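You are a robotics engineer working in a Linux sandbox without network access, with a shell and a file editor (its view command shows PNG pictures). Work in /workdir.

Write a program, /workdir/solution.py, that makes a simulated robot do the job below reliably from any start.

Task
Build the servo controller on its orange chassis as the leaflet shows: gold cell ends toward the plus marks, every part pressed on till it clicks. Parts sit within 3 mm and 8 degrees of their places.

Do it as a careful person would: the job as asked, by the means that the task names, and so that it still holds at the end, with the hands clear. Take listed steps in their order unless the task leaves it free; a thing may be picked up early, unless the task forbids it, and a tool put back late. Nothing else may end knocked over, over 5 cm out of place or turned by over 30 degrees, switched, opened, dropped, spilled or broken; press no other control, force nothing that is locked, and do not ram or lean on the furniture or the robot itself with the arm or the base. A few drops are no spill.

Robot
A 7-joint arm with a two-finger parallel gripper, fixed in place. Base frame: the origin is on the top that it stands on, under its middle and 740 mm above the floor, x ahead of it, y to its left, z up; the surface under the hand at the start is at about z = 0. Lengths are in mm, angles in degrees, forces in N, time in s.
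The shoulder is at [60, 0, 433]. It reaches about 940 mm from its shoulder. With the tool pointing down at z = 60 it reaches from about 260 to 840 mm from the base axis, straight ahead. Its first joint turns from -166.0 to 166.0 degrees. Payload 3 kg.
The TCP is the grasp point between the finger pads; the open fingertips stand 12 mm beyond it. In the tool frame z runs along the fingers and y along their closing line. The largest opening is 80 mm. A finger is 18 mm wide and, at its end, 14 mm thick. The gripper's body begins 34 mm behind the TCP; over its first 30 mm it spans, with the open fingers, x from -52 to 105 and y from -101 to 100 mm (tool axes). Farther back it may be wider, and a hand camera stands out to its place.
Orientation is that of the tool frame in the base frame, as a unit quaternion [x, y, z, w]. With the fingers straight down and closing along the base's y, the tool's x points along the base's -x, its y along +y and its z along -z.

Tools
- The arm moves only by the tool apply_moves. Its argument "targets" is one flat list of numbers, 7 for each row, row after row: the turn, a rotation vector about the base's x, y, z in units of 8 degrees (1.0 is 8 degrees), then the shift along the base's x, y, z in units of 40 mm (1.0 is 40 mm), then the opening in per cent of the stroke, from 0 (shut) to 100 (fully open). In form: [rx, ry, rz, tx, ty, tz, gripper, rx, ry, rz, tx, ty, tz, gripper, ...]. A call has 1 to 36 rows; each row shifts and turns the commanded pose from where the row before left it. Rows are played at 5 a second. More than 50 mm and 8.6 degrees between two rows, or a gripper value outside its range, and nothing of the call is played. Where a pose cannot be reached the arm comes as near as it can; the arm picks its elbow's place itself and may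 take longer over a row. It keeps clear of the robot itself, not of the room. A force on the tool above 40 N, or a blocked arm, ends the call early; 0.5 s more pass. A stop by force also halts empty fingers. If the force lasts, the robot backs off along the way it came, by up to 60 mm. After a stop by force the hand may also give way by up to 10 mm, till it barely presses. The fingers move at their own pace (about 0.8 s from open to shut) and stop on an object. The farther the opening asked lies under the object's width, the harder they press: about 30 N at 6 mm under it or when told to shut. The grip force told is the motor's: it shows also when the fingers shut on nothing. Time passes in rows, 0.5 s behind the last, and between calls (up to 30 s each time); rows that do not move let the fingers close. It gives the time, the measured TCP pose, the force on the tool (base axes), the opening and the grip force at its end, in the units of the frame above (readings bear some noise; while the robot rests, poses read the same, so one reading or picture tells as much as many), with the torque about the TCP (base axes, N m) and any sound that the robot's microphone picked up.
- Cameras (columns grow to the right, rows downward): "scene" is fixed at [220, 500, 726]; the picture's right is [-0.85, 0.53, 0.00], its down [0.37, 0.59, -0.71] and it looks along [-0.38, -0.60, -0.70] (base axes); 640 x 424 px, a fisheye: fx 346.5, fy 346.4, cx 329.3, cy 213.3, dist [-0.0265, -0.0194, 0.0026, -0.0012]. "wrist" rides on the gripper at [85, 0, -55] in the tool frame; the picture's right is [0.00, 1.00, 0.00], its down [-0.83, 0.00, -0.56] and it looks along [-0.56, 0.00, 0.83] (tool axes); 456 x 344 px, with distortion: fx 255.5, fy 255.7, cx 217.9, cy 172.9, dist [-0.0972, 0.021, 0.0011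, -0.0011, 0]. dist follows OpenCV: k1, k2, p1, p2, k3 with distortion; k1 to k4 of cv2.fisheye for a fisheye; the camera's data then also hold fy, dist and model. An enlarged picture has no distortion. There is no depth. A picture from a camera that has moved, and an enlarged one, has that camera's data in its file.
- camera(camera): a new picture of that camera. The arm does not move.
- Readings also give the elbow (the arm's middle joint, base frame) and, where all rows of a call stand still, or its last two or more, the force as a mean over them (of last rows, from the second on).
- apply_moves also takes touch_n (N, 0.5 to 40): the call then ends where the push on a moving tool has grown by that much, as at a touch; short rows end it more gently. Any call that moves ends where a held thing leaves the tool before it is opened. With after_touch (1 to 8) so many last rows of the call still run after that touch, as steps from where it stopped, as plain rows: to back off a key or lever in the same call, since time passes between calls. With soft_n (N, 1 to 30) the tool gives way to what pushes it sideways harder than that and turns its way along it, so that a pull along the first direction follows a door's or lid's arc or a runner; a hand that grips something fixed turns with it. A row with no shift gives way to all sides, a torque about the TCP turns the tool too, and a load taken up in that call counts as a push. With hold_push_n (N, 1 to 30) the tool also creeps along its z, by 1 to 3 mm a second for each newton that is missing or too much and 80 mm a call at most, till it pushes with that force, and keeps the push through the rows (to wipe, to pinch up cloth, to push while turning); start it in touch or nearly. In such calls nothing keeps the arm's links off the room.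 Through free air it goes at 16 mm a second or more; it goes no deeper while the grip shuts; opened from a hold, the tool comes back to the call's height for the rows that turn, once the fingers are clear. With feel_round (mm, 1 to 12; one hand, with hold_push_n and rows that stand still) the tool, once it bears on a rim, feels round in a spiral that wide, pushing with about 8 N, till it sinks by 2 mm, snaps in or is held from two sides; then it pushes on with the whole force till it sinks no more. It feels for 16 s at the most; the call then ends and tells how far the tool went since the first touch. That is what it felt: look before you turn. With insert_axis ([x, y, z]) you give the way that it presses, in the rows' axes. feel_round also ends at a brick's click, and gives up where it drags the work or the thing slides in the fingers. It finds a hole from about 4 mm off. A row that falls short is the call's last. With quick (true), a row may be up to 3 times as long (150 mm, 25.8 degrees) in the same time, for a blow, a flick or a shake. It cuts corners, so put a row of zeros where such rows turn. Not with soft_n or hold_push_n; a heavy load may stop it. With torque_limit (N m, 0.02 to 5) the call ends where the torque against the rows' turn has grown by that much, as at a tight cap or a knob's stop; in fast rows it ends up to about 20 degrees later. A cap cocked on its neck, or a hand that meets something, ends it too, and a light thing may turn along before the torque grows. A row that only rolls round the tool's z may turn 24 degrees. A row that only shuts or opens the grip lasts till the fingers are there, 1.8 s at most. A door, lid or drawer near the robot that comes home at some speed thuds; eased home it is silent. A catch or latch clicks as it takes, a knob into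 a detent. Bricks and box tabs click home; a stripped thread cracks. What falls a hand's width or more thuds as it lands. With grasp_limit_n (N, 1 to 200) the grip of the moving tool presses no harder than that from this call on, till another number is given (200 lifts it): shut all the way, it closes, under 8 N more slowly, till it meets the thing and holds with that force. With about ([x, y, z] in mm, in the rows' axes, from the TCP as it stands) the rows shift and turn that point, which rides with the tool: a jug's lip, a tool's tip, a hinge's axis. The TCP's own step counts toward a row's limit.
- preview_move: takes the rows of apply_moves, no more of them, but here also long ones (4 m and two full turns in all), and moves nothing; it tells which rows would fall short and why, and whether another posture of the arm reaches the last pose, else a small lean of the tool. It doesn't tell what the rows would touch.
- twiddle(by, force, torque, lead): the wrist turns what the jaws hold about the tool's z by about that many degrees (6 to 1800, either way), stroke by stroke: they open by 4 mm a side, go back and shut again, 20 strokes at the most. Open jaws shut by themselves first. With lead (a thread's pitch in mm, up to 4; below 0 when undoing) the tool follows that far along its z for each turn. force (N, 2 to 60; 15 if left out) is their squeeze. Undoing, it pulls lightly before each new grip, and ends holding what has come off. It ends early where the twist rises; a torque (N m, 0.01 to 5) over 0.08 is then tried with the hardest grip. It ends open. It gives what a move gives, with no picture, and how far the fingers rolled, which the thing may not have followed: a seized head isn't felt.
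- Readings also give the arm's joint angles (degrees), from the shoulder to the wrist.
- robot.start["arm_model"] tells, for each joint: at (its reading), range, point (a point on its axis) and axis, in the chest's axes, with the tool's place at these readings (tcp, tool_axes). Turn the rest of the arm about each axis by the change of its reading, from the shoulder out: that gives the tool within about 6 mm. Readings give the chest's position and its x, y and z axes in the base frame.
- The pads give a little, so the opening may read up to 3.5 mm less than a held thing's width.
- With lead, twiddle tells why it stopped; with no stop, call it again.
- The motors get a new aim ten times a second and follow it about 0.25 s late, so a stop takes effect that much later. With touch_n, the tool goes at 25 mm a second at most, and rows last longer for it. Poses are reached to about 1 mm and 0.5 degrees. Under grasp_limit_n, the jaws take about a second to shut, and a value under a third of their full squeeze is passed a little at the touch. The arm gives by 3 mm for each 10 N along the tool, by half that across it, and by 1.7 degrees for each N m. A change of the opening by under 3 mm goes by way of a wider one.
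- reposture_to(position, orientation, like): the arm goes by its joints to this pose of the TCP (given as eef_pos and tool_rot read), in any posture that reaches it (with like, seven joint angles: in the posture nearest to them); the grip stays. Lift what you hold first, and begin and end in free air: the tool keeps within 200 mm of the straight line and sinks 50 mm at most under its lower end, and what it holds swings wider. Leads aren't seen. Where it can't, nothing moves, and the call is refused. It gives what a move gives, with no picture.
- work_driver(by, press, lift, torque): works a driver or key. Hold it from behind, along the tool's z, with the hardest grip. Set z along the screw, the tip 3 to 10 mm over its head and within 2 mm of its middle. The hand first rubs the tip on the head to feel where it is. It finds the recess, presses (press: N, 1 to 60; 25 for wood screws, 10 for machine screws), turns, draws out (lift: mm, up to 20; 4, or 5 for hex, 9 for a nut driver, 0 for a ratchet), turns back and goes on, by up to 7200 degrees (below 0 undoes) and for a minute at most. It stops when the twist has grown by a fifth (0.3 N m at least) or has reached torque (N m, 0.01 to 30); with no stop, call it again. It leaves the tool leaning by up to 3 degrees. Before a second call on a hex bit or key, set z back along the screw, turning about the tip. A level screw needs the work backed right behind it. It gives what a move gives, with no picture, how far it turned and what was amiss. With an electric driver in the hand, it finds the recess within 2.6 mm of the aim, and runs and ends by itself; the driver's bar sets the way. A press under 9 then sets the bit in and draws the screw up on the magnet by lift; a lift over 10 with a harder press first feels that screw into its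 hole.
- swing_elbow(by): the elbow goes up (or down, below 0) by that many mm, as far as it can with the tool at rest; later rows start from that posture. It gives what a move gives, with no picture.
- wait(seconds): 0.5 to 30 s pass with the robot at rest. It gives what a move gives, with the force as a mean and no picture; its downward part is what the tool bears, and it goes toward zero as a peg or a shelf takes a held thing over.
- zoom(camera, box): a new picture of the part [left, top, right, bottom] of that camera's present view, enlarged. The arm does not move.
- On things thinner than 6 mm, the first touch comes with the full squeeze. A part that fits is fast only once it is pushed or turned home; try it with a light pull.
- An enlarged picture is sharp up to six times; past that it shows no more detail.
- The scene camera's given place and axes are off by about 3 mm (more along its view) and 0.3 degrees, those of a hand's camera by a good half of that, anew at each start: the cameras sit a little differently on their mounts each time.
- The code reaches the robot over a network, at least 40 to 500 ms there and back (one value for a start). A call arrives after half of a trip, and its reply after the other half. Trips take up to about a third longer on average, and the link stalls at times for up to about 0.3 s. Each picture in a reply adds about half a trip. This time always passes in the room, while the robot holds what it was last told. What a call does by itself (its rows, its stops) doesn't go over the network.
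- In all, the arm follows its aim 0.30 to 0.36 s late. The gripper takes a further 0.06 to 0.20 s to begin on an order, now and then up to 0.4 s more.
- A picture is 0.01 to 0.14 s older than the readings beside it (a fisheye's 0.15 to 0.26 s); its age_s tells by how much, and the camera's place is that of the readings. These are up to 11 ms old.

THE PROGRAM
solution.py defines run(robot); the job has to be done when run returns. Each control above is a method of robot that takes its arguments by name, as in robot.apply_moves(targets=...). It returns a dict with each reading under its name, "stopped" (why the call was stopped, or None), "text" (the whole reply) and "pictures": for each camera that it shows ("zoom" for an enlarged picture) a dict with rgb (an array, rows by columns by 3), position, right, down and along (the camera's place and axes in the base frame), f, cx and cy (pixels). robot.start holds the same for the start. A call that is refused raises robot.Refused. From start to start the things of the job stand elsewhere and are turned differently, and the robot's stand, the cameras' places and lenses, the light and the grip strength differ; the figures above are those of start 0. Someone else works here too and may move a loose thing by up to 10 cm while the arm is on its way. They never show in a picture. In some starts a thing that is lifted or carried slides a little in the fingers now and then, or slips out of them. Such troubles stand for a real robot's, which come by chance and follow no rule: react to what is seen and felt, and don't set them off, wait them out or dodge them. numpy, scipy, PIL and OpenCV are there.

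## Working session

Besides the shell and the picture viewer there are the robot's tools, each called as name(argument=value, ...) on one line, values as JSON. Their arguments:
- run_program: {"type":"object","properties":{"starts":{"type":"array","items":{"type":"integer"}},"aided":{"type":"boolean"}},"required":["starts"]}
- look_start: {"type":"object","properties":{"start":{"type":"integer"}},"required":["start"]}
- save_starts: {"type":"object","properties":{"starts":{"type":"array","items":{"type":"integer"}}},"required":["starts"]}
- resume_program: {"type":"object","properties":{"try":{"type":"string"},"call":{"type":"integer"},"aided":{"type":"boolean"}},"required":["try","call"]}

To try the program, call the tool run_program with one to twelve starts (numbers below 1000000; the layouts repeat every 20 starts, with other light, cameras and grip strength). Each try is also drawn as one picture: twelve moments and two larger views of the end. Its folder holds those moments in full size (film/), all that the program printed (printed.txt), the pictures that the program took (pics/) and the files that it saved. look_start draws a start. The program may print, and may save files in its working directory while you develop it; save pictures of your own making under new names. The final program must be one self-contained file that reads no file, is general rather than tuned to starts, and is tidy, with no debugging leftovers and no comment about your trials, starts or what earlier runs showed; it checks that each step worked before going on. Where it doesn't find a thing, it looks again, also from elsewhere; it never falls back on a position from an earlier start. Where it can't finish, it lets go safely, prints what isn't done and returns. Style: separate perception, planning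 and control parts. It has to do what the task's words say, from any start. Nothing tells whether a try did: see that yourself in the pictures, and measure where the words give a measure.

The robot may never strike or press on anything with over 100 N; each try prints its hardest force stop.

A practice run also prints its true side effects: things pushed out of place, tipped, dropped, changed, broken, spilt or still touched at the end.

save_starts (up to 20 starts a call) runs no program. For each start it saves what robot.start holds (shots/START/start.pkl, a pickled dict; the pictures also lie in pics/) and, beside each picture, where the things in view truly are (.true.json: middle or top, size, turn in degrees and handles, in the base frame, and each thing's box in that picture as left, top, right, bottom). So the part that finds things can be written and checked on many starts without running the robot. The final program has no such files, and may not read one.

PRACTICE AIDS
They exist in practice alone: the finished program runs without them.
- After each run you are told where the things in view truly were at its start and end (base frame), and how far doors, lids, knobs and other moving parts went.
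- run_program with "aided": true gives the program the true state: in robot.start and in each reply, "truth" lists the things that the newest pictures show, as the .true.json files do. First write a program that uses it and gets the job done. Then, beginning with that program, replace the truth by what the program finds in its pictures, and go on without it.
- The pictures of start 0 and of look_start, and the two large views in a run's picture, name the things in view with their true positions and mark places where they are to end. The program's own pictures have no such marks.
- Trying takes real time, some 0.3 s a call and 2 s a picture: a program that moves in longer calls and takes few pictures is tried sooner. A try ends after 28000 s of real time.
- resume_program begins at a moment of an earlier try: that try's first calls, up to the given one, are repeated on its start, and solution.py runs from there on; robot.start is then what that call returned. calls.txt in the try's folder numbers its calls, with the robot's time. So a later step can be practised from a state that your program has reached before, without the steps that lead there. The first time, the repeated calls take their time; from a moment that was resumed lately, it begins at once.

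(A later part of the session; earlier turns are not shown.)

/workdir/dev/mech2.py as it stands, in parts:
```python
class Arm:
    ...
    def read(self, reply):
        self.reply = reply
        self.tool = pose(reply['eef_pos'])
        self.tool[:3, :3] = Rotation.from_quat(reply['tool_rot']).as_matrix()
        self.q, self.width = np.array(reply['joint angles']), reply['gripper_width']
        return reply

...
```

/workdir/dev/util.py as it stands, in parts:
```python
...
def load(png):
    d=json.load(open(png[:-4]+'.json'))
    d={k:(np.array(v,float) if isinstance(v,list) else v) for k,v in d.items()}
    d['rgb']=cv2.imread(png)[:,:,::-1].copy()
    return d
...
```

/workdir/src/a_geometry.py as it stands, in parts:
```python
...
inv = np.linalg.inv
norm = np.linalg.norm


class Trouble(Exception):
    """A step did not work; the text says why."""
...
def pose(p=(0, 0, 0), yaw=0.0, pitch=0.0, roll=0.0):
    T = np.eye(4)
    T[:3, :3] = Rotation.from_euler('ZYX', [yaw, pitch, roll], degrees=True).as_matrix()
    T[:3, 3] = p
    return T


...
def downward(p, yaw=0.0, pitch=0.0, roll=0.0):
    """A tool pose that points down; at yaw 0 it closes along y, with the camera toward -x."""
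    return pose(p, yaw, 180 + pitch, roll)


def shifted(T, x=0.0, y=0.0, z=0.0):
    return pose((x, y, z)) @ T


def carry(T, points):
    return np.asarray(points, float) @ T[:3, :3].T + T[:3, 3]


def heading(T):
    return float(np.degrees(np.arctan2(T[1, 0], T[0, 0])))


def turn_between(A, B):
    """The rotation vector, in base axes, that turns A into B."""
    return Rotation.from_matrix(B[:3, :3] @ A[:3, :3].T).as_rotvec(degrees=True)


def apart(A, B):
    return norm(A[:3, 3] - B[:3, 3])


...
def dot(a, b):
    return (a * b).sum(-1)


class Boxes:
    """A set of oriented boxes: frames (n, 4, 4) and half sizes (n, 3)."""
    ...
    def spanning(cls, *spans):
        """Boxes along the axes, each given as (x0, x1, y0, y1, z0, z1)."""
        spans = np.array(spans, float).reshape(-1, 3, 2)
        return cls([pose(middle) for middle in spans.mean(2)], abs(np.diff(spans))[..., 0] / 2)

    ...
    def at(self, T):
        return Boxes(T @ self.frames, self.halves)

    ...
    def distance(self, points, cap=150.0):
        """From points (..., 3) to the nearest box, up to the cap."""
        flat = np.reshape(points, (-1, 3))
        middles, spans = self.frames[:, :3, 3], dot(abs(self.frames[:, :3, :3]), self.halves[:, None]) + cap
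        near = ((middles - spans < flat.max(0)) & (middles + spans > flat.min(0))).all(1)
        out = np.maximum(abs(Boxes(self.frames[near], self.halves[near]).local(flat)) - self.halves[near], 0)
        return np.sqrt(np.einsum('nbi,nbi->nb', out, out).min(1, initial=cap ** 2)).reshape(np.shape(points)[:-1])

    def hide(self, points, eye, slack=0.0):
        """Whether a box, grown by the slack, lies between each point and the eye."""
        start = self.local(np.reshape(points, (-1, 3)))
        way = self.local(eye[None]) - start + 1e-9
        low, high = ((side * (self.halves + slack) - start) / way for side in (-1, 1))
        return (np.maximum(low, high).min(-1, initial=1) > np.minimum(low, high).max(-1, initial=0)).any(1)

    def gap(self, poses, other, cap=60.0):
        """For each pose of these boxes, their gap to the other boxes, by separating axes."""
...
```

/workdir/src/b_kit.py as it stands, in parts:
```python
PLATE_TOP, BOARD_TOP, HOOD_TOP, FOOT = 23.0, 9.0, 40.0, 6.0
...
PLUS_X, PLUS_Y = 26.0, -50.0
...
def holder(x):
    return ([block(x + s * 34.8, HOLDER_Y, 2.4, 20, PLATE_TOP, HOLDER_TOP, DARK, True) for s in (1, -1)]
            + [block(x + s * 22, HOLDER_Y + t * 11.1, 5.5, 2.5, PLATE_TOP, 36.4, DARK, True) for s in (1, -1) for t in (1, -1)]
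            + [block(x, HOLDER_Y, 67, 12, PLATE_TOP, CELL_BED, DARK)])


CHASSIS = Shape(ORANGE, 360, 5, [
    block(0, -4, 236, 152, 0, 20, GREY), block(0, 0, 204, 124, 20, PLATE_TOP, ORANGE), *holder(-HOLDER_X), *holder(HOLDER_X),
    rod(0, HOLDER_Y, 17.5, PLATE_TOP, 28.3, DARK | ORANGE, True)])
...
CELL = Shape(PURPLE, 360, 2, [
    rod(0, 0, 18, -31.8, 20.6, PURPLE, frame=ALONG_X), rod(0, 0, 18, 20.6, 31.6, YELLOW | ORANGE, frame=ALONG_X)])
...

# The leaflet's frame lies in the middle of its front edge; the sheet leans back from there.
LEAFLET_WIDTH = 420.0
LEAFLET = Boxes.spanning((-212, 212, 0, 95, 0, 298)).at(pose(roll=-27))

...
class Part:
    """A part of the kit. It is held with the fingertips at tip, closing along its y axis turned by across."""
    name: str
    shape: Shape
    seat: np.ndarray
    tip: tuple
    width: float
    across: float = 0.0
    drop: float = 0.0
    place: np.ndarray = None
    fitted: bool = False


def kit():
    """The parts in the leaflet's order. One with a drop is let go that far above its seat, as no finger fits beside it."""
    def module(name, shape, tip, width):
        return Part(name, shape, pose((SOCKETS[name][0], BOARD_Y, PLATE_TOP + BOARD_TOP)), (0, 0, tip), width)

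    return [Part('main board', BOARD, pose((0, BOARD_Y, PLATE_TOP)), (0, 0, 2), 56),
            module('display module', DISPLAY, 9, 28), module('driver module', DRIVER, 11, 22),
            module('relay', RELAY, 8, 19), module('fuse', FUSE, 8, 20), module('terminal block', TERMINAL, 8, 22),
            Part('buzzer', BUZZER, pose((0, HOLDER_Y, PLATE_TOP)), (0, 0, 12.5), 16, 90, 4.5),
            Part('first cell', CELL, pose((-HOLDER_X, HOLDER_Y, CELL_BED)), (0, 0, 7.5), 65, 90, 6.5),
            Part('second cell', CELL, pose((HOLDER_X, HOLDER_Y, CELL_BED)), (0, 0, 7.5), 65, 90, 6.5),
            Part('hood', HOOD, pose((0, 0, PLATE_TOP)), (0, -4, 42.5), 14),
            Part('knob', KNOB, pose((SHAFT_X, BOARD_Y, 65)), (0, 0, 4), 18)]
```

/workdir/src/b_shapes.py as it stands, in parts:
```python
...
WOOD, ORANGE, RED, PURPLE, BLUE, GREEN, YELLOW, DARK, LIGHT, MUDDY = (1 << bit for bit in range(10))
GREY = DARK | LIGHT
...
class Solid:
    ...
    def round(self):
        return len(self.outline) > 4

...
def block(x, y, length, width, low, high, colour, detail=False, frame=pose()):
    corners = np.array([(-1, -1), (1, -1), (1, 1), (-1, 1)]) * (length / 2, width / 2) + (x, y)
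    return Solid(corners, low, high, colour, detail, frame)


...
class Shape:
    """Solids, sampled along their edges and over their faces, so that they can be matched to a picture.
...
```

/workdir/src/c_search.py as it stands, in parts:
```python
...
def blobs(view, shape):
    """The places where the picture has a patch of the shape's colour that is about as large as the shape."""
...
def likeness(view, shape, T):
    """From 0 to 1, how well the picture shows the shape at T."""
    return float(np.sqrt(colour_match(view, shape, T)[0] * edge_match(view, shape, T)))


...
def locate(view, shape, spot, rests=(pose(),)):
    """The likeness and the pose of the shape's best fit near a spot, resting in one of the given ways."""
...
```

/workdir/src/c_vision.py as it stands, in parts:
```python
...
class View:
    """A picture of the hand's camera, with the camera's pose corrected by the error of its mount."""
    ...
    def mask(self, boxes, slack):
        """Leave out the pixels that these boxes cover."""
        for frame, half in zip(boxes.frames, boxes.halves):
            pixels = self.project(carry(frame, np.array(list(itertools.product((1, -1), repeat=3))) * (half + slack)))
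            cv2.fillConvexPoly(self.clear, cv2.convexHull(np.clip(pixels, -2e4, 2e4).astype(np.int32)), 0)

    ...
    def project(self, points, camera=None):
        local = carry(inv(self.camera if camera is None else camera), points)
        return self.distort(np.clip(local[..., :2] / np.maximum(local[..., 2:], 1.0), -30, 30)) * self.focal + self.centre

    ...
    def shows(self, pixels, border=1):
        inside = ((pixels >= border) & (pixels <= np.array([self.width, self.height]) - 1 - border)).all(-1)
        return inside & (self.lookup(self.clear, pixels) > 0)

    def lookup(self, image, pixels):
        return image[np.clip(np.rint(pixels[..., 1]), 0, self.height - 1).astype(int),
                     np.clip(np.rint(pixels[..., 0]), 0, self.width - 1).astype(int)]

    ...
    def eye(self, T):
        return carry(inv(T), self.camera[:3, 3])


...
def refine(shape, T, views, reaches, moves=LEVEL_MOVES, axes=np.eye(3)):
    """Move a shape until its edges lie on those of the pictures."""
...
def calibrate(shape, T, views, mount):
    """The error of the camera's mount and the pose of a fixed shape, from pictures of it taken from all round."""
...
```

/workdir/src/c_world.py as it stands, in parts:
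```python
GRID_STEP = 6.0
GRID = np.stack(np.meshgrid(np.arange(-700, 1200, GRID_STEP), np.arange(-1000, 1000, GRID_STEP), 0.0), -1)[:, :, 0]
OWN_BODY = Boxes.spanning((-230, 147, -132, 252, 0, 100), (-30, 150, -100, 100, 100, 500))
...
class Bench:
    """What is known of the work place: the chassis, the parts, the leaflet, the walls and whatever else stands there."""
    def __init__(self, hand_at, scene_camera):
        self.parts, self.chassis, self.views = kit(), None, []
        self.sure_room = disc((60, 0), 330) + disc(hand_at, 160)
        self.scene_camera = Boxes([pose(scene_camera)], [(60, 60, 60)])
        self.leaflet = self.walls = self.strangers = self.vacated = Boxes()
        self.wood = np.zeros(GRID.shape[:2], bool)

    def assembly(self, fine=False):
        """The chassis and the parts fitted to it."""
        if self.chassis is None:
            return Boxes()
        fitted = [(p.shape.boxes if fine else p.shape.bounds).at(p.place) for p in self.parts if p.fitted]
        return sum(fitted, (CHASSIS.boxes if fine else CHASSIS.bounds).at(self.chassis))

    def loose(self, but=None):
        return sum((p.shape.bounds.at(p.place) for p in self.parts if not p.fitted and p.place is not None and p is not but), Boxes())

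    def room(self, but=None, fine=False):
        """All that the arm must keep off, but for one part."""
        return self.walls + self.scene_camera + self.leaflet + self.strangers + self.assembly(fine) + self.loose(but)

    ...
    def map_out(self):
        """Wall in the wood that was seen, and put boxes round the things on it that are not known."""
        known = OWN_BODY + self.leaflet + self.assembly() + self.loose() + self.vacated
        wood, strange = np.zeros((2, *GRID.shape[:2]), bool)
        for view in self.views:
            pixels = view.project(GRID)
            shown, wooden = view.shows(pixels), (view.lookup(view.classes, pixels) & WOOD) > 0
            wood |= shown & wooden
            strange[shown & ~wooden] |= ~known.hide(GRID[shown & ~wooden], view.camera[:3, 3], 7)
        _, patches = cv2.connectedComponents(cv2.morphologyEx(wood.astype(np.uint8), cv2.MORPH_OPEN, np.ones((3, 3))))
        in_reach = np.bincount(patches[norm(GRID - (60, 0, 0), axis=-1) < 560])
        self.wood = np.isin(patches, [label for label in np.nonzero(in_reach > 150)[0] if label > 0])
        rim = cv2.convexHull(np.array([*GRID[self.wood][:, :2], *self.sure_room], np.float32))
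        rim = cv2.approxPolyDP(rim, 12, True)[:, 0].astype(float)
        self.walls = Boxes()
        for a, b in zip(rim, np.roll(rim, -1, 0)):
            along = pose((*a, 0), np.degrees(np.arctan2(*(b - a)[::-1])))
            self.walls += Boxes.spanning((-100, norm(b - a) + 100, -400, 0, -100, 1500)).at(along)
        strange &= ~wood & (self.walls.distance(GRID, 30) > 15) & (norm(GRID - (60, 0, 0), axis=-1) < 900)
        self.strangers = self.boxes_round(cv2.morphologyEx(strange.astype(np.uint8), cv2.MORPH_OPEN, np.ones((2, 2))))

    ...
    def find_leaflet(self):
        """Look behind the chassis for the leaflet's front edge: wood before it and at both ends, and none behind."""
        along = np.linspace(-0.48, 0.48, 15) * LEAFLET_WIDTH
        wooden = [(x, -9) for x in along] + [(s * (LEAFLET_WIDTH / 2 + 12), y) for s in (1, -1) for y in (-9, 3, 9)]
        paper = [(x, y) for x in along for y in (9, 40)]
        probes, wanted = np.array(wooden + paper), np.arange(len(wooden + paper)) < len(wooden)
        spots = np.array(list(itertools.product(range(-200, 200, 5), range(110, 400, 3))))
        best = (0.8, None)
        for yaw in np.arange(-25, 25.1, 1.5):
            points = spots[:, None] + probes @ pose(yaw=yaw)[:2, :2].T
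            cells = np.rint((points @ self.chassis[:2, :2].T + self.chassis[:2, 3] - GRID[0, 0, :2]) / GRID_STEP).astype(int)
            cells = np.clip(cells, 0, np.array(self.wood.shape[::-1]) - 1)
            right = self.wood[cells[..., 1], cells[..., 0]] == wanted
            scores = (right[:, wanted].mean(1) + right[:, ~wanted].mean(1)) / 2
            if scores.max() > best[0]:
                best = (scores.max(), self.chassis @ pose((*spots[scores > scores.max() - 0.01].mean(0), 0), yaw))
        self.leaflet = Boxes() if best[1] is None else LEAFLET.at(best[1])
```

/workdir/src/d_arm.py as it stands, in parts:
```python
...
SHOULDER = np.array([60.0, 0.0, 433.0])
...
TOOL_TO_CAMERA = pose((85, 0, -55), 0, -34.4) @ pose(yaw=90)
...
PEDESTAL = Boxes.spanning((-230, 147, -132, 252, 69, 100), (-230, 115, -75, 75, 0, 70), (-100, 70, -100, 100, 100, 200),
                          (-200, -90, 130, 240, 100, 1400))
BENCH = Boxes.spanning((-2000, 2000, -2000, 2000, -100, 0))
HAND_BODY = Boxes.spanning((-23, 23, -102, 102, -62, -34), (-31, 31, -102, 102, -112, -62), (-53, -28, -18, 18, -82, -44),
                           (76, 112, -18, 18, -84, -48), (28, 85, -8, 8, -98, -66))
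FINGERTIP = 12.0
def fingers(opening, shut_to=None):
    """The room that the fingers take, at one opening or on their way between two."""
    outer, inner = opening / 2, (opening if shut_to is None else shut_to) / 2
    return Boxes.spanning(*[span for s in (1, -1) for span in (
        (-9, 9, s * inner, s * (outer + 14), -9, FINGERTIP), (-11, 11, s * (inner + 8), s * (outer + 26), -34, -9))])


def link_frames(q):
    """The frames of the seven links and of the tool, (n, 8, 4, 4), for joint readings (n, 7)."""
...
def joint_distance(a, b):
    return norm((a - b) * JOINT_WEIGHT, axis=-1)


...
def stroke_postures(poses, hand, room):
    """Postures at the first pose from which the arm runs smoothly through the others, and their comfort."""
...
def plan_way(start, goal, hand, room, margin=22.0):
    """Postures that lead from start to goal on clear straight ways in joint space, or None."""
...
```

View /workdir/dev/m.png

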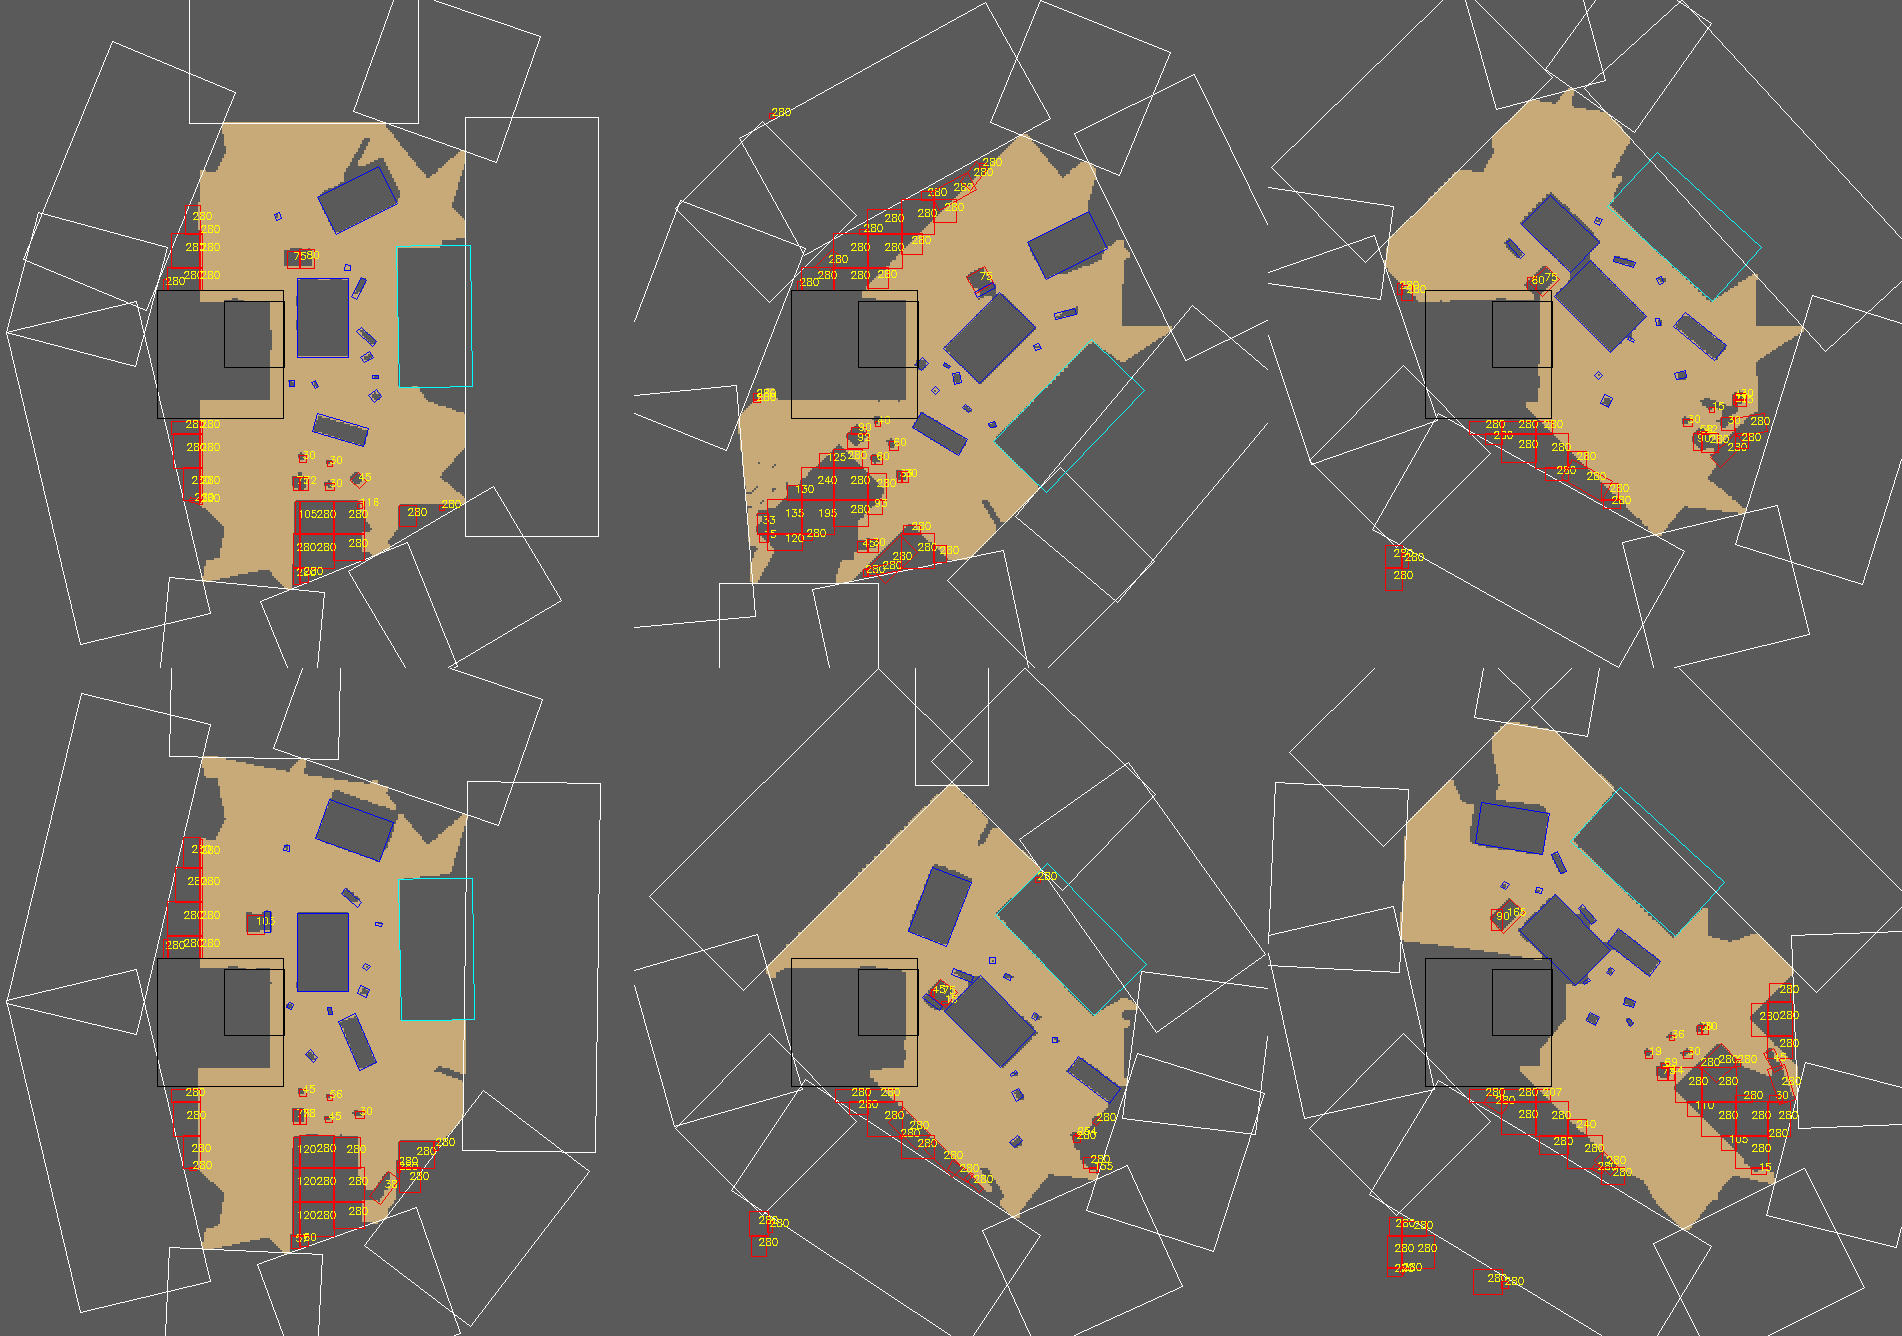

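```bash
cd /workdir; python - <<'E'
s=open('/workdir/src/b_kit.py').read()
s=s.replace('''
# The leaflet's frame''','''CELL_REST = Shape(GREY, 180, 4, [
    block(0, 0, 56, 84, 0, 4, GREY | PURPLE),
    *[block(x, y, 6, 2.5, 4, 13.5, GREY | PURPLE, True) for x in (-22, 22) for y in (-35, -13, 13, 35)]])

# The leaflet's frame''')
s=s.replace("(-212, 212, 0, 95, 0, 298)","(-216, 216, -5, 95, 0, 300)")
s=s.replace('''closing along its y axis turned by across."""''','''closing along its y axis turned by across.

    A part with a drop is let go that far above its seat, as no finger fits beside it there.
    """''').replace('''"""The parts in the leaflet's order. One with a drop is let go that far above its seat, as no finger fits beside it."""''','''"""The parts, in the leaflet's order."""''')
s=s.replace("(0, 0, 12.5), 16, 90, 4.5)","(0, 0, 12.5), 16, drop=5)").replace("65, 90, 6.5)","65, across=90, drop=6.5)")
open('/workdir/src/b_kit.py','w').write(s)
s=open('/workdir/src/c_world.py').read()
s=s.replace("self.leaflet = self.walls = self.strangers = self.vacated = Boxes()","self.leaflet = self.cell_rest = self.walls = self.strangers = self.vacated = Boxes()")
s=s.replace("return self.walls + self.scene_camera + self.leaflet + self.strangers + self.assembly(fine) + self.loose(but)","return (self.walls + self.scene_camera + self.leaflet + self.cell_rest + self.strangers + self.assembly(fine)\n                + self.loose(but))")
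s=s.replace("known = OWN_BODY + self.leaflet + self.assembly()","known = OWN_BODY + self.leaflet + self.cell_rest + self.assembly()")
a=s.index("        best = (0.8, None)")
s=s[:a]+'''        yaws, scores = np.arange(-25, 25.1, 1.5), []
        for yaw in yaws:
            points = (spots[:, None] + probes @ pose(yaw=yaw)[:2, :2].T) @ self.chassis[:2, :2].T + self.chassis[:2, 3]
            cells = np.clip(np.rint((points - GRID[0, 0, :2]) / GRID_STEP).astype(int), 0, np.array(self.wood.shape[::-1]) - 1)
            right = self.wood[cells[..., 1], cells[..., 0]] == wanted
            scores.append((right[:, wanted].mean(1) + right[:, ~wanted].mean(1)) / 2)
        turn, spot = np.nonzero(np.array(scores) > max(np.max(scores) - 0.012, 0.8))
        if len(turn):
            self.leaflet = LEAFLET.at(self.chassis @ pose((*np.median(spots[spot], axis=0), 0), np.median(yaws[turn])))
'''
open('/workdir/src/c_world.py','w').write(s)
E
cat > src/e_plan.py <<'E'


# ======================================================================================
# Planning: where to look from, how to take a part, and where to put it
# ======================================================================================

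HOVER = 75.0
RELEASE = 5.0


@dataclass
class Stroke:
    """Tool poses on a straight run down to the last one, the opening to come with, and the posture to begin in."""
    poses: np.ndarray
    opening: float
    cost: float
    target: np.ndarray = None
    posture: np.ndarray = None


def cheapest(strokes, room, near, load=Boxes(), wanted=5):
    """The strokes that the arm can make, the best first; near is the posture that it comes from."""
    found = []
    for stroke in sorted(strokes, key=lambda stroke: stroke.cost):
        q, ease = stroke_postures(stroke.poses, HAND_BODY + fingers(stroke.opening) + load, room)
        if len(q):
            costs = stroke.cost + 0.12 * joint_distance(q, near) + 50 * (1 - ease)
            found.append(Stroke(stroke.poses, stroke.opening, costs.min(), stroke.target, q[costs.argmin()]))
        if len(found) == wanted:
            break
    return sorted(found, key=lambda stroke: stroke.cost)


def clear_stroke(poses, opening, width, room, cost, target=None, snug=1.5):
    """A list with the stroke if the hand has room for it, dearer where that is tight; else an empty list."""
    poses, claws = np.array(poses), fingers(opening, width)
    spare = min((HAND_BODY + claws).gap(poses, PEDESTAL, 30).min() - 15, HAND_BODY.gap(poses, room + BENCH, 20).min() - 4)
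    if spare < 0 or (finger_room := claws.gap(poses, room, 10).min() - snug) < 0:
        return []
    return [Stroke(poses, opening, cost + 1.5 * max(12 - spare, 0) + 4 * max(3 - finger_room, 0), target)]


def run_in(T):
    """The poses by which the tool comes down to T: along its own axis, and straight down at the last."""
    above = shifted(T, z=12)
    return [above @ pose((0, 0, -back)) for back in (HOVER - 12, 40, 20, 0)] + [T]


def aimed_at(target, distance, yaw, pitch):
    """The tool pose that has the target in the middle of the camera's picture."""
    T = downward((0, 0, 0), yaw, pitch)
    camera = T @ TOOL_TO_CAMERA
    return shifted(T, *(target - distance * camera[:3, 2] - camera[:3, 3]))


def plan_look(options, target, room, near):
    """The best ones of the (cost, tool pose) options from which the target can be seen."""
    hand, now = HAND_BODY + fingers(80), link_frames(near)[0, 7]
    gaps = hand.gap(np.array([T for _, T in options]), room + PEDESTAL + BENCH, 40)
    return cheapest([Stroke(T[None], 80, cost + 0.05 * norm(turn_between(now, T))) for (cost, T), gap in zip(options, gaps)
                     if gap > 25 and not OWN_BODY.hide(target, (T @ TOOL_TO_CAMERA)[:3, 3], -8)[0]], room, near)


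def alike_turns(shape):
    """The turns about its upright axis that leave a shape as it was."""
    return [pose(yaw=yaw) for yaw in np.arange(0, 360, shape.period or 20)]


def grasp_at(tip, yaw, pitch):
    """The tool pose whose fingertips reach down to the tip, when it leans by the pitch about its closing line."""
    return downward(np.add(tip, (0, 0, 9 * abs(np.sin(np.radians(pitch))))), yaw, pitch) @ pose((0, 0, -FINGERTIP))


def grasps(part, pitches):
    """(cost, tool pose in the part's frame) for the part's own grip."""
    flips = (0, 180) if part.shape.period == 360 else (0,)
    options = [(abs(pitch), grasp_at(part.tip, part.across + flip, pitch)) for flip in flips for pitch in pitches]
    gaps = HAND_BODY.gap(np.array([G for _, G in options]), part.shape.boxes)
    return [(cost + max(20 - gap, 0), G) for (cost, G), gap in zip(options, gaps) if gap > 6]


def openings(width):
    return [(0, min(width + 15, 80)), (8, width + 8)]


def plan_seating(part, grasp, bench, near):
    """Strokes that take a part, held by this grasp, straight down to its seat."""
    room, strokes = bench.room(part, fine=True), []
    for turn in alike_turns(part.shape):
        seat = bench.chassis @ part.seat @ turn
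        poses = [shifted(seat @ grasp, z=z) for z in (HOVER, 50, 25, part.drop)]
        strokes += clear_stroke(poses, part.width + RELEASE, part.width, room, 0, seat, snug=0.2)
    return cheapest(strokes, bench.room(part), near, part.shape.bounds.at(inv(grasp)), 3)


def plan_pick(part, place, bench, near):
    """Strokes that take the part from this place with a grasp that also suits its seat."""
    if place[2, 2] < 0.98:
        return []
    room, found = bench.room(part, fine=True), []
    for cost, G in sorted(grasps(part, (0,) if part.drop else (0, 12, -12, 24, -24)), key=lambda option: option[0]):
        if found and found[0].cost < cost + 25:
            break
        strokes = [stroke for turn in alike_turns(part.shape) for extra, opening in openings(part.width)
                   for stroke in clear_stroke(run_in(place @ turn @ G), opening, part.width, room, cost + extra)]
        picks = cheapest(strokes, room, near)
        seatings = plan_seating(part, G, bench, picks[0].posture) if picks else []
        for pick in picks if seatings else []:
            pick.cost += seatings[0].cost
            found.append(pick)
        found.sort(key=lambda stroke: stroke.cost)
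    return found


def rough_grasps(part):
    """(cost, tool pose, width) for grasps that serve to move the part as it lies."""
    pitches = (0, 15, -15, 28, 40)
    if part.shape.size.max() > 100:
        return [(cost, part.place @ G, part.width) for cost, G in grasps(part, pitches)]
    corners, middle = carry(part.place, part.shape.corners), carry(part.place, part.shape.middle)
    flattest = part.place[:3, abs(part.place[2, :3]).argmin()]
    upright_round = part.shape.period == 0 and abs(part.place[2, 2]) > 0.9
    tip = (*middle[:2], corners[:, 2].min() + min(0.4 * np.ptp(corners[:, 2]), 8 if part.shape.period == 180 else 4))
    options = []
    for turn, pitch in itertools.product(range(0, 360, 15), pitches):
        T = grasp_at(tip, np.degrees(np.arctan2(flattest[1], flattest[0])) + turn, pitch)
        skew, width = 0 if upright_round else abs((turn + 45) % 90 - 45), np.ptp(corners @ T[:3, 1])
        if width < 70:
            options.append((0.5 * abs(pitch) + 1.5 * skew + 0.1 * width, T, width))
    return options


def free_spots(part, bench):
    """Spots on the bare bench with room for the part and the fingers round it, the best first."""
    spots = GRID[::4, ::4][bench.wood[::4, ::4]]
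    radius = norm(spots - (60, 0, 0), axis=1)
    room = bench.room(part) + OWN_BODY
    spare = np.minimum(room.distance(spots + (0, 0, 5), 300) - part.shape.size.max() / 2 - 22,
                       room.distance(spots + (0, 0, 130), 300) - 95)
    edge = cv2.distanceTransform(bench.wood.astype(np.uint8), cv2.DIST_L2, 3)[::4, ::4][bench.wood[::4, ::4]] * GRID_STEP
    cost = (0.3 * norm(spots - part.place[:3, 3], axis=1) + 0.5 * abs(radius - 390) + 2 * np.maximum(40 - spare, 0)
            + np.maximum(80 - edge, 0))
    chosen = []
    for spot in spots[cost.argsort()][(spare > 0)[cost.argsort()]]:
        if len(chosen) < 5 and all(norm(spot - other) > 70 for other in chosen):
            chosen.append(spot)
    return chosen


def plan_setting_down(part, grasp, rest, spot, bench, near):
    """Strokes that set the held part down on the spot, resting as given, and turned so that it can be taken for its seat."""
    room, strokes = bench.room(part), []
    rest = shifted(rest, *-carry(rest, part.shape.middle)[:2], -carry(rest, part.shape.corners)[:, 2].min())
    for yaw in range(0, 360, 30):
        place = pose(spot, yaw) @ rest
        strokes += clear_stroke(run_in(place @ grasp), 80, 0, room, 0, place)
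    return cheapest(strokes, room, near, part.shape.bounds.at(inv(grasp)), 12)


def plan_fetch(part, bench, near):
    """A stroke that takes the part with any grasp, and one that sets it down where it is easy to take for its seat."""
    room = bench.room(part, fine=True)
    strokes = [stroke for cost, T, width in rough_grasps(part) for extra, opening in openings(width)
               for stroke in clear_stroke(run_in(T), opening, 0.6 * width, room, cost + extra)]
    for pick, spot in itertools.product(cheapest(strokes, room, near)[:2], free_spots(part, bench)):
        grasp = inv(part.place) @ pick.poses[-1]
        for put in plan_setting_down(part, grasp, part.place, spot, bench, pick.posture):
            if plan_pick(part, put.target, bench, put.posture):
                return pick, put
    raise Trouble('there is no room to take it')
E
cat > src/f_control.py <<'E'


# ======================================================================================
# Control: the arm and its camera
# ======================================================================================

class Arm:
    """The robot's controls, with the pose that it was last told (aim) and what it reads."""

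    def __init__(self, robot):
        self.robot, self.opening, self.mount, self.snapped = robot, 80.0, np.eye(4), False
        self.note(robot.start)
        self.aim = self.tool

    def note(self, reply):
        self.tool = pose(reply['eef_pos'])
        self.tool[:3, :3] = Rotation.from_quat(reply['tool_rot']).as_matrix()
        self.posture, self.width = np.array(reply['joint angles'], float), reply['gripper_width']
        self.force = np.array(reply.get('mean force', reply['wrist_force']), float)
        self.snapped |= any(sound in str(reply.get('heard')) for sound in ('snap', 'click'))
        if reply.get('heard') or reply.get('stopped'): log('   ', reply.get('heard'), str(reply.get('stopped'))[:90])  # DEV
        return reply

    def move(self, T=None, opening=None, step=25.0, rests=0, **options):
        """Go straight to T, by step mm a row, and rest there; tells whether nothing stopped the arm."""
        start, T = self.aim, self.aim if T is None else T
        self.opening = self.opening if opening is None else min(opening, 80.0)
        shift, turn, grip = T[:3, 3] - start[:3, 3], turn_between(start, T), self.opening / 0.8
        count = int(np.clip(np.ceil(max(norm(shift) / step, norm(turn) / 5)), 1, 36 - rests))
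        rows = [*turn / 8 / count, *shift / 40 / count, grip] * count + [0, 0, 0, 0, 0, 0, grip] * rests
        reply = self.note(self.robot.apply_moves(targets=[float(x) for x in rows], **options))
        self.aim = T
        if "on the row's line" in str(reply['stopped']):
            share = np.clip(dot(self.tool[:3, 3] - start[:3, 3], shift) / max(shift @ shift, 1e-6), 0, 1)
            self.aim = shifted(T, *(share - 1) * shift)
        elif reply['stopped'] or 'hold_push_n' in options:
            self.aim = self.tool
        return not reply['stopped']

    def swing(self, goal):
        """Go to a posture on the straight way in joint space, in legs short enough for the robot to keep to it."""
        start = self.posture
        legs = int(np.ceil(max(abs(goal - start)[:6].max() / 70, abs(goal - start)[6] / 130, 0.5)))
        for q in np.linspace(start, goal, legs + 1)[1:]:
            T = link_frames(q)[0, 7]
            try:
                reply = self.note(self.robot.reposture_to(
                    position=T[:3, 3].tolist(), orientation=Rotation.from_matrix(T[:3, :3]).as_quat().tolist(), like=q.tolist()))
            except self.robot.Refused as refusal:
                log('REFUSED', self.posture, q)  # DEV
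                raise Trouble(f'a move was refused: {refusal}')
            self.aim = self.tool if reply['stopped'] else T
            if reply['stopped']:
                raise Trouble(f'the arm was stopped: {reply["stopped"]}')
            if abs(q - self.posture).max() > 10: log('DEV', q, self.posture)  # DEV

    def travel(self, strokes, room, load=Boxes()):
        """Go to where the first of the strokes that can be got to begins, and return that stroke."""
        for stroke in strokes[:4]:
            if not len(load.frames) and self.opening > stroke.opening + 3:
                self.move(opening=stroke.opening)
            way = plan_way(self.posture, stroke.posture, HAND_BODY + fingers(self.width) + load, room)
            if way is not None:
                for posture in way:
                    self.swing(posture)
                if apart(self.aim, stroke.poses[0]) < 15:
                    return stroke
        raise Trouble('there is no clear way for the arm')

    def look(self):
        picture = self.robot.camera(camera='wrist')['pictures']['wrist']
        keep(picture, self)  # DEV
        self.wide = View(picture, self.mount, self.tool, self.width)
        return self.wide

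    def zoom(self, points):
        """An enlarged picture round these points, from where the last look was taken."""
        size = np.array([self.wide.width, self.wide.height], float)
        pixels = np.clip(self.wide.project(points), 0, size)
        half = size / 2 * np.clip(((np.ptp(pixels, axis=0) + 8) / size).max(), 1 / 6, 1)
        middle = np.clip((pixels.min(0) + pixels.max(0)) / 2, half, size - half)
        picture = self.robot.zoom(camera='wrist', box=[*map(float, middle - half), *map(float, middle + half)])['pictures']['zoom']
        keep(picture, self)  # DEV
        return View(picture, self.mount, self.tool, self.width)

    def study(self, shape, T, slack=6.0):
        """A new enlarged picture of a shape that is thought to be at T."""
        self.look()
        return self.zoom(carry(T, shape.middle + (shape.size / 2 + slack) * CUBE))
E
python - <<'E'
s=open('/workdir/src/a_geometry.py').read()
s=s.replace("norm = np.linalg.norm\n","norm = np.linalg.norm\nCUBE = np.array(list(itertools.product((1, -1), repeat=3)))\n")
open('/workdir/src/a_geometry.py','w').write(s)
s=open('/workdir/src/c_vision.py').read()
s=s.replace("np.array(list(itertools.product((1, -1), repeat=3)))","CUBE")
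open('/workdir/src/c_vision.py','w').write(s)
E
```

```text
(no output)
```

```bash
cd /workdir; cat > src/g_job.py <<'E'


# ======================================================================================
# Control: the job
# ======================================================================================

SURE, LIKELY = 0.8, 0.6
BEARINGS = (0, -40, -80, 40, 80)
LINE_UP = 18.0


class Scout:
    """Moves the camera about to learn where things are."""

    def __init__(self, arm, bench):
        self.arm, self.bench = arm, bench

    def look_from(self, options, target, room):
        """A picture from the best of the (cost, tool pose) options, or None if the arm gets to none of them."""
        try:
            self.arm.travel(plan_look(options, target, room, self.arm.posture), room)
        except Trouble as trouble:
            print(f'Could not look at {np.round(target[:2])}: {trouble}')
            return None
        return self.arm.look()

    def look_at(self, target, distance, yaw=None):
        """A picture of the target from above, with the hand turned by about this yaw if one is given."""
        yaws = [(0, y) for y in range(0, 360, 30)] if yaw is None else [(abs(y), yaw + y) for y in (0, 20, -20, 40, -40)]
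        return self.look_from([(cost + abs(pitch - 22) / 2, aimed_at(target, distance, y, pitch))
                               for cost, y in yaws for pitch in (0, 22, 45)], target, self.bench.room())

    def overlook(self, bearing, radius, room):
        """A picture of the bench in this direction, from high up."""
        target = carry(pose((60, 0, 0), bearing), (radius, 0, 0))
        return self.look_from([(abs(turn) / 3 + (30 - pitch), aimed_at(target, 520, bearing + turn, pitch))
                               for turn in (0, 30, -30, 60, -60) for pitch in (30, 20, 8)], target, room)

    def survey(self):
        """Sweep over the bench, keeping above everything and over wood that has been seen, and find the chassis."""
        bench, best = self.bench, (LIKELY, None)
        bench.views.append(self.arm.look())
        for offset, radius in ((0, 340), (15, 420), (-15, 260)):
            for bearing in BEARINGS:
                bench.map_out()
                view = self.overlook(bearing + offset, radius, bench.room() + Boxes.spanning((-900, 1200, -1200, 1200, 0, 275)))
                if view is not None:
                    bench.views.append(view)
                    for spot in blobs(view, CHASSIS) if best[0] < 0.75 else []:
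                        best = max(best, locate(view, CHASSIS, spot), key=lambda fit: fit[0])
            if best[1] is not None:
                bench.chassis = best[1]
                bench.map_out()
                bench.find_leaflet()
                bench.map_out()
                return
        raise Trouble('the chassis was not found')

    def measure_chassis(self):
        """Look at the chassis from all round, for its exact place, the camera's mount and the plus marks."""
        bench, views = self.bench, []
        for turn in (0, 90, 180, 270, 45, 225):
            if len(views) < 10 and self.look_at(carry(bench.chassis, (0, 0, PLATE_TOP)), 260, heading(bench.chassis) + turn):
                views += [self.arm.zoom(carry(bench.chassis, (x, 0, PLATE_TOP) + CUBE * (55, 66, 0))) for x in (-55, 55)]
        if len(views) < 6:
            raise Trouble('the chassis could not be seen from enough sides')
        bench.chassis, self.arm.mount = calibrate(CHASSIS, bench.chassis, views, self.arm.mount)
        log('chassis', bench.chassis[:3, 3], heading(bench.chassis), self.arm.mount[:3, 3], turn_between(pose(), self.arm.mount), len(views), [round(likeness(v, CHASSIS, bench.chassis), 2) for v in views])  # DEV
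        if np.median([likeness(view, CHASSIS, bench.chassis) for view in views]) < LIKELY:
            raise Trouble('the chassis does not look as it should')
        for cell in (part for part in bench.parts if part.shape is CELL):
            if plus_end(views, bench.chassis, cell.seat[0, 3]) < 0:
                cell.seat = cell.seat @ pose(yaw=180)

    def scan(self, parts, sightings):
        """Enlarge each patch of the last picture that may be one of these parts, and add what fits to the sightings."""
        bench, wide, zooms = self.bench, self.arm.wide, {}
        known = sum((p.shape.bounds.at(p.place) for p in bench.parts if p not in parts and not p.fitted and p.place is not None),
                    OWN_BODY + bench.leaflet + bench.walls + bench.assembly())
        for shape in sorted({part.shape for part in parts}, key=lambda shape: -shape.size.prod()):
            for spot in blobs(wide, shape):
                sure = [s for s in distinct(sightings) if s.score > SURE]
                taken = sum((s.shape.bounds.at(s.place) for s in sure), known)
                if (sum(s.shape is shape for s in sure) >= sum(part.shape is shape for part in parts)
                        or norm(spot - SHOULDER) > 950 or taken.hide(spot, wide.camera[:3, 3], -2)[0]):
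                    continue
                key = (*spot[:2] // 12, max(shape.size.max(), 32))
                if key not in zooms:
                    zooms[key] = self.arm.zoom(spot + CUBE * (0.62 * key[2], 0.62 * key[2], 10))
                score, place = locate(zooms[key], shape, spot)
                if place is not None:
                    sightings.append(Sighting(score, shape, place))

    def take_stock(self):
        """Find the loose parts and the cell rest."""
        bench, sightings = self.bench, []
        rest = Part('cell rest', CELL_REST, None, None, None)
        things = bench.parts + [rest]
        for bearing in (70, 35, 0, -35, -70):
            view = self.overlook(bearing, 330, bench.room())
            if view is not None:
                bench.views.append(view)
                self.scan(things, sightings)
        for thing, sighting in allot(things, sightings, LIKELY):
            thing.place = sighting.place
            log('found', thing.name, round(sighting.score, 2), thing.place[:2, 3], round(heading(thing.place)))  # DEV
        if rest.place is not None:
            bench.cell_rest = CELL_REST.bounds.at(rest.place)
        bench.map_out()
        keep_map(bench)  # DEV

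    def seek(self, part, near=None):
        """Find a part anew: round a spot if one is given, then all over the bench, then at whatever looked a bit like it."""
        bench, sightings = self.bench, []
        bench.note(part, None)

        def looks():
            if near is not None:
                yield self.look_at(np.array([*near[:2], 0]), 330)
                yield self.look_at(np.array([*near[:2], 0]), 400, heading(self.arm.tool) + 270)
            for bearing, radius in itertools.product((-90, -45, 0, 45, 90), (260, 480)):
                yield self.overlook(bearing, radius, bench.room())
            for hint in [s for s in distinct(sightings) if s.shape is part.shape][:5]:
                yield self.look_at(hint.place[:3, 3], 230)

        for view in filter(None, looks()):
            self.scan([part], sightings)
            log('  seek', part.name, [(round(s.score, 2), s.place[:3, 3]) for s in distinct(sightings)][:3])  # DEV
            for _, sighting in allot([part], sightings, 0.68):
                return bench.note(part, sighting.place)
        raise Trouble('it was not found')


class Fitter:
    """Takes the parts and presses them on."""

    def __init__(self, arm, bench, scout):
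        self.arm, self.bench, self.scout = arm, bench, scout

    def fit(self, part):
        """Get one part on, trying again after a mishap."""
        for _ in range(8):
            if part.place is None:
                self.scout.seek(part)
            try:
                picks = plan_pick(part, part.place, self.bench, self.arm.posture)
                if not picks:
                    self.fetch(part)
                elif self.approach(part, picks):
                    self.seat(part, self.take(part))
                    return
            except Trouble as trouble:
                print(f'The {part.name}: {trouble}')
                raise  # DEV
        raise Trouble('it would not go on')

    def approach(self, part, strokes):
        """Go over the part and look; tells whether it still lies about where the strokes were planned for."""
        arm, bench, planned = self.arm, self.bench, part.place
        self.stroke = arm.travel(strokes, bench.room())
        arm.move(self.stroke.poses[0], self.stroke.opening)
        views = [arm.study(part.shape, planned, 12)]
        score, place = locate(views[0], part.shape, carry(planned, part.shape.middle), [planned])
        log(' hover', round(score, 2), round(self.stroke.cost), self.stroke.opening, arm.posture.round())  # DEV
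        if score < 0.5:
            print(f'The {part.name} is not where it was.')
            self.scout.seek(part, planned[:3, 3])
            return False
        bench.note(part, min((place @ turn for turn in alike_turns(part.shape)), key=lambda T: norm(turn_between(T, planned))))
        log('  off', (part.place - planned)[:3, 3], turn_between(planned, part.place))  # DEV
        if apart(part.place, planned) > 8 or norm(turn_between(planned, part.place)) > 10:
            return False
        self.grasp = inv(planned) @ self.stroke.poses[-1]
        arm.move(run_in(part.place @ self.grasp)[2], touch_n=6)
        views.append(arm.study(part.shape, part.place))
        place = refine(part.shape, part.place, views, (2, 1.5, 1, 0.6), (0, 1, 2, 5))
        log('  z', (place - part.place)[:3, 3], round(likeness(views[1], part.shape, place), 2))  # DEV
        if abs(place[2, 3]) < 1.5:
            place = refine(part.shape, shifted(place, z=-place[2, 3]), views, (1, 0.6))
        if likeness(views[1], part.shape, place) < 0.5:
            arm.move(self.stroke.poses[0])
            return False
        part.place = place
        return True

    def take(self, part):
        """Go down to the part, grip it and lift it; returns the tool's pose in the part's frame."""
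        arm, poses = self.arm, run_in(part.place @ self.grasp)
        if not (arm.move(poses[-2], touch_n=6) and arm.move(poses[-1], step=3, touch_n=4)):
            arm.move(poses[-2])
            arm.move(poses[0])
            raise Trouble('the fingers met something')
        arm.move(opening=0, rests=2)
        view = arm.study(part.shape, part.place)
        place = refine(part.shape, part.place, [view], (2, 1.5, 1, 0.6))
        log('  shut', arm.width, (arm.tool - arm.aim)[:3, 3], (place - part.place)[:3, 3], turn_between(part.place, place), round(likeness(view, part.shape, place), 2))  # DEV
        grasp = inv(place) @ arm.tool
        self.seen_as = inv(refine(part.shape, place, [view], (1, 0.6), (0, 2, 4), arm.tool[:3, :3])) @ arm.tool
        self.held_width = arm.width
        self.bench.note(part, None)
        arm.move(poses[-2], step=6)
        arm.move(poses[0])
        return grasp

    def check_hold(self, part, grasp):
        """The grasp as it is now, in case the part has slid in the fingers."""
        arm = self.arm
        if arm.width < self.held_width - 4:
            raise Trouble('it slipped out of the fingers')
        before = arm.tool @ inv(self.seen_as)
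        view = arm.study(part.shape, before)
        now = refine(part.shape, before, [view], (2, 1.5, 1, 0.6), (0, 2, 4), arm.tool[:3, :3])
        log('  hold', arm.width, (inv(arm.tool) @ now - inv(self.seen_as))[:3, 3], turn_between(before, now), round(likeness(view, part.shape, now), 2))  # DEV
        return grasp

    def fetch(self, part):
        """Move a part that cannot be taken for its seat as it lies to a spot where it can."""
        arm, bench = self.arm, self.bench
        pick, put = plan_fetch(part, bench, arm.posture)
        log(' fetch to', put.target[:2, 3], 'lean', round(np.degrees(np.arccos(-pick.poses[-1][2, 2]))))  # DEV
        if self.approach(part, [pick]):
            grasp = self.take(part)
            arm.travel([put], bench.room(), part.shape.bounds.at(inv(grasp)))
            self.check_hold(part, grasp)
            arm.move(put.poses[-2], touch_n=6)
            arm.move(shifted(put.poses[-1], z=-3), step=1.5, touch_n=2.5)
            arm.move(opening=max(pick.opening, arm.width + 10), rests=2)
            arm.move(put.poses[-2])
            arm.move(put.poses[0])
            bench.note(part, put.target)

    def seat(self, part, grasp):
        """Bring the held part to its seat and press it on."""
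        arm, bench = self.arm, self.bench
        stroke = arm.travel(plan_seating(part, grasp, bench, arm.posture), bench.room(), part.shape.bounds.at(inv(grasp)))
        log(' seat', round(stroke.cost), arm.posture.round())  # DEV
        grasp = self.check_hold(part, grasp)
        arm.move(shifted(stroke.target @ grasp, z=LINE_UP), touch_n=6)
        grasp = self.check_hold(part, grasp)
        goal, arm.snapped = stroke.target @ grasp, False
        if part.drop:
            arm.move(shifted(goal, z=part.drop), step=1.5, touch_n=3)
            log('  let go', (arm.tool - goal)[:3, 3], arm.force)  # DEV
        else:
            self.press(goal)
        arm.move(opening=arm.width + RELEASE + 1, rests=2)
        arm.move(shifted(arm.aim, z=20), step=7)
        arm.move(shifted(goal, z=HOVER))
        self.inspect(part, stroke.target)
        if not arm.snapped:
            top = part.shape.corners[:, 2].max()
            over = bench.chassis @ pose((*part.seat[:2, 3], part.seat[2, 3] + top + FINGERTIP))
            over[:3, :3] = goal[:3, :3]
            arm.move(shifted(over, z=20), opening=0)
            self.press(over)
            arm.move(shifted(goal, z=HOVER))
            arm.move(opening=60)
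            self.inspect(part, stroke.target)
        part.place, part.fitted = stroke.target, True

    def inspect(self, part, seat):
        view = self.arm.study(part.shape, seat)
        place = refine(part.shape, seat, [view], (2, 1.5, 1, 0.6), (0, 1, 2, 5))
        log('  sits', (inv(seat) @ place)[:3, 3], turn_between(seat, place), round(likeness(view, part.shape, place), 2))  # DEV

    def press(self, goal):
        """Push down to the goal and on, until the part snaps in; then take the load off."""
        arm = self.arm
        arm.move(goal, step=1.5, touch_n=5)
        log('  touch', (arm.tool - goal)[:3, 3], arm.force, arm.snapped)  # DEV
        while not arm.snapped and arm.force[2] < 22 and arm.aim[2, 3] > goal[2, 3] - 12:
            arm.move(shifted(arm.aim, z=-1.5), rests=2)
            log('  push', (arm.tool - goal)[:3, 3], arm.force, arm.snapped)  # DEV
        arm.move(shifted(arm.aim, z=max(arm.tool[2, 3] - arm.aim[2, 3], 0)), rests=1)


def run(robot):
    arm = Arm(robot)
    bench = Bench(arm.tool[:2, 3], robot.start['pictures']['scene']['position'])
    scout = Scout(arm, bench)
    fitter = Fitter(arm, bench, scout)
    scout.survey()
    scout.measure_chassis()
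    scout.take_stock()
    for part in bench.parts:
        log(part.name, clock())  # DEV
        fitter.fit(part)
E
cat >> src/c_search.py <<'E'


@dataclass
class Sighting:
    score: float
    shape: Shape
    place: np.ndarray


def distinct(sightings):
    """The sightings, best first, without those that lie within a better one. A cell may lie on its rest."""
    kept = []
    for new in sorted(sightings, key=lambda sighting: -sighting.score):
        if all({new.shape, old.shape} == {CELL, CELL_REST}
               or new.shape.bounds.gap(new.place, old.shape.bounds.at(old.place))[0] > -5 for old in kept):
            kept.append(new)
    return kept


def allot(parts, sightings, least):
    """Pairs of a part and the best sighting of its shape that scores at least this much."""
    left = [sighting for sighting in distinct(sightings) if sighting.score >= least]
    for part in parts:
        index = next((i for i, sighting in enumerate(left) if sighting.shape is part.shape), None)
        if index is not None:
            yield part, left.pop(index)


def plus_end(views, chassis, holder_x):
    """1 or -1: the way along the chassis's x in which the white plus mark lies from the middle of a cell holder."""
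    patch = np.array([(x, y, PLATE_TOP) for x in range(-5, 6) for y in range(-4, 5)])
    paleness = {1: [], -1: []}
    for view, end in itertools.product(views, paleness):
        pixels = view.project(carry(chassis, patch + (holder_x + end * PLUS_X, PLUS_Y, 0)))
        if view.shows(pixels).all():
            green = view.lookup(view.rgb[..., 1], pixels)
            paleness[end].append(np.percentile(green, 92) - np.percentile(green, 45))
    log('plus', {k: np.round(v) for k, v in paleness.items()})  # DEV
    return max(paleness, key=lambda end: np.median(paleness[end] or 0))
E
cat > dev/devlog.py <<'E'


import json, time
np.set_printoptions(suppress=True, precision=1, linewidth=200)
KEPT = [0]
def log(*a):
    print(f'[{KEPT[0]}]', *a, flush=True)
def clock():
    return round(time.process_time())
def keep(p, arm):
    KEPT[0] += 1
    n = f'p{KEPT[0]:03d}'
    cv2.imwrite(n + '.png', np.asarray(p['rgb'])[:, :, ::-1])
    json.dump({**{k: (x.tolist() if hasattr(x, 'tolist') else x) for k, x in p.items() if k != 'rgb'}, 'opening': arm.width, 'tool': arm.tool.tolist(), 'mount': arm.mount.tolist()}, open(n + '.json', 'w'))
def keep_map(B):
    import pickle
    pickle.dump({'wood': B.wood, 'chassis': B.chassis, 'places': [p.place for p in B.parts], **{k: (getattr(B, k).frames, getattr(B, k).halves) for k in ('walls', 'leaflet', 'cell_rest', 'strangers', 'scene_camera')}}, open('bench.pkl', 'wb'))
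E
cat > build.sh <<'E'
#!/bin/bash
cd /workdir/src
F="a_geometry.py b_shapes.py b_kit.py c_vision.py c_search.py c_world.py d_arm.py e_plan.py f_control.py g_job.py"
if [ "$1" = final ]; then cat $F | grep -v '# DEV$' > ../solution.py; else cat $F ../dev/devlog.py $1 > ../solution.py; fi
python -m py_compile ../solution.py
E
chmod +x build.sh; ./build.sh; python - <<'E'
import pickle
for i in range(20):
    s=pickle.load(open(f'/workdir/shots/{i}/start.pkl','rb')); print(s['eef_pos'],end=' ')
E
```

```text
[482.2, -163.7, 328.7] [478.5, 80.9, 273.3] [476.1, -92.6, 266.3] [431.3, -146.8, 335.6] [491.2, -88.6, 283.2] [524.3, 43.4, 265.4] [379.6, 342.0, 339.7] [428.3, -141.9, 282.4] [487.8, 274.8, 260.1] [402.0, -271.6, 292.7] [417.9, -149.0, 274.2] [502.4, 174.2, 313.5] [364.2, -366.3, 349.6] [243.8, 419.4, 310.1] [423.9, -198.0, 327.0] [356.9, -356.5, 263.4] [462.7, 146.9, 295.8] [303.6, 434.0, 334.1] [385.2, -222.5, 311.2] [485.6, 278.5, 258.1] 
```

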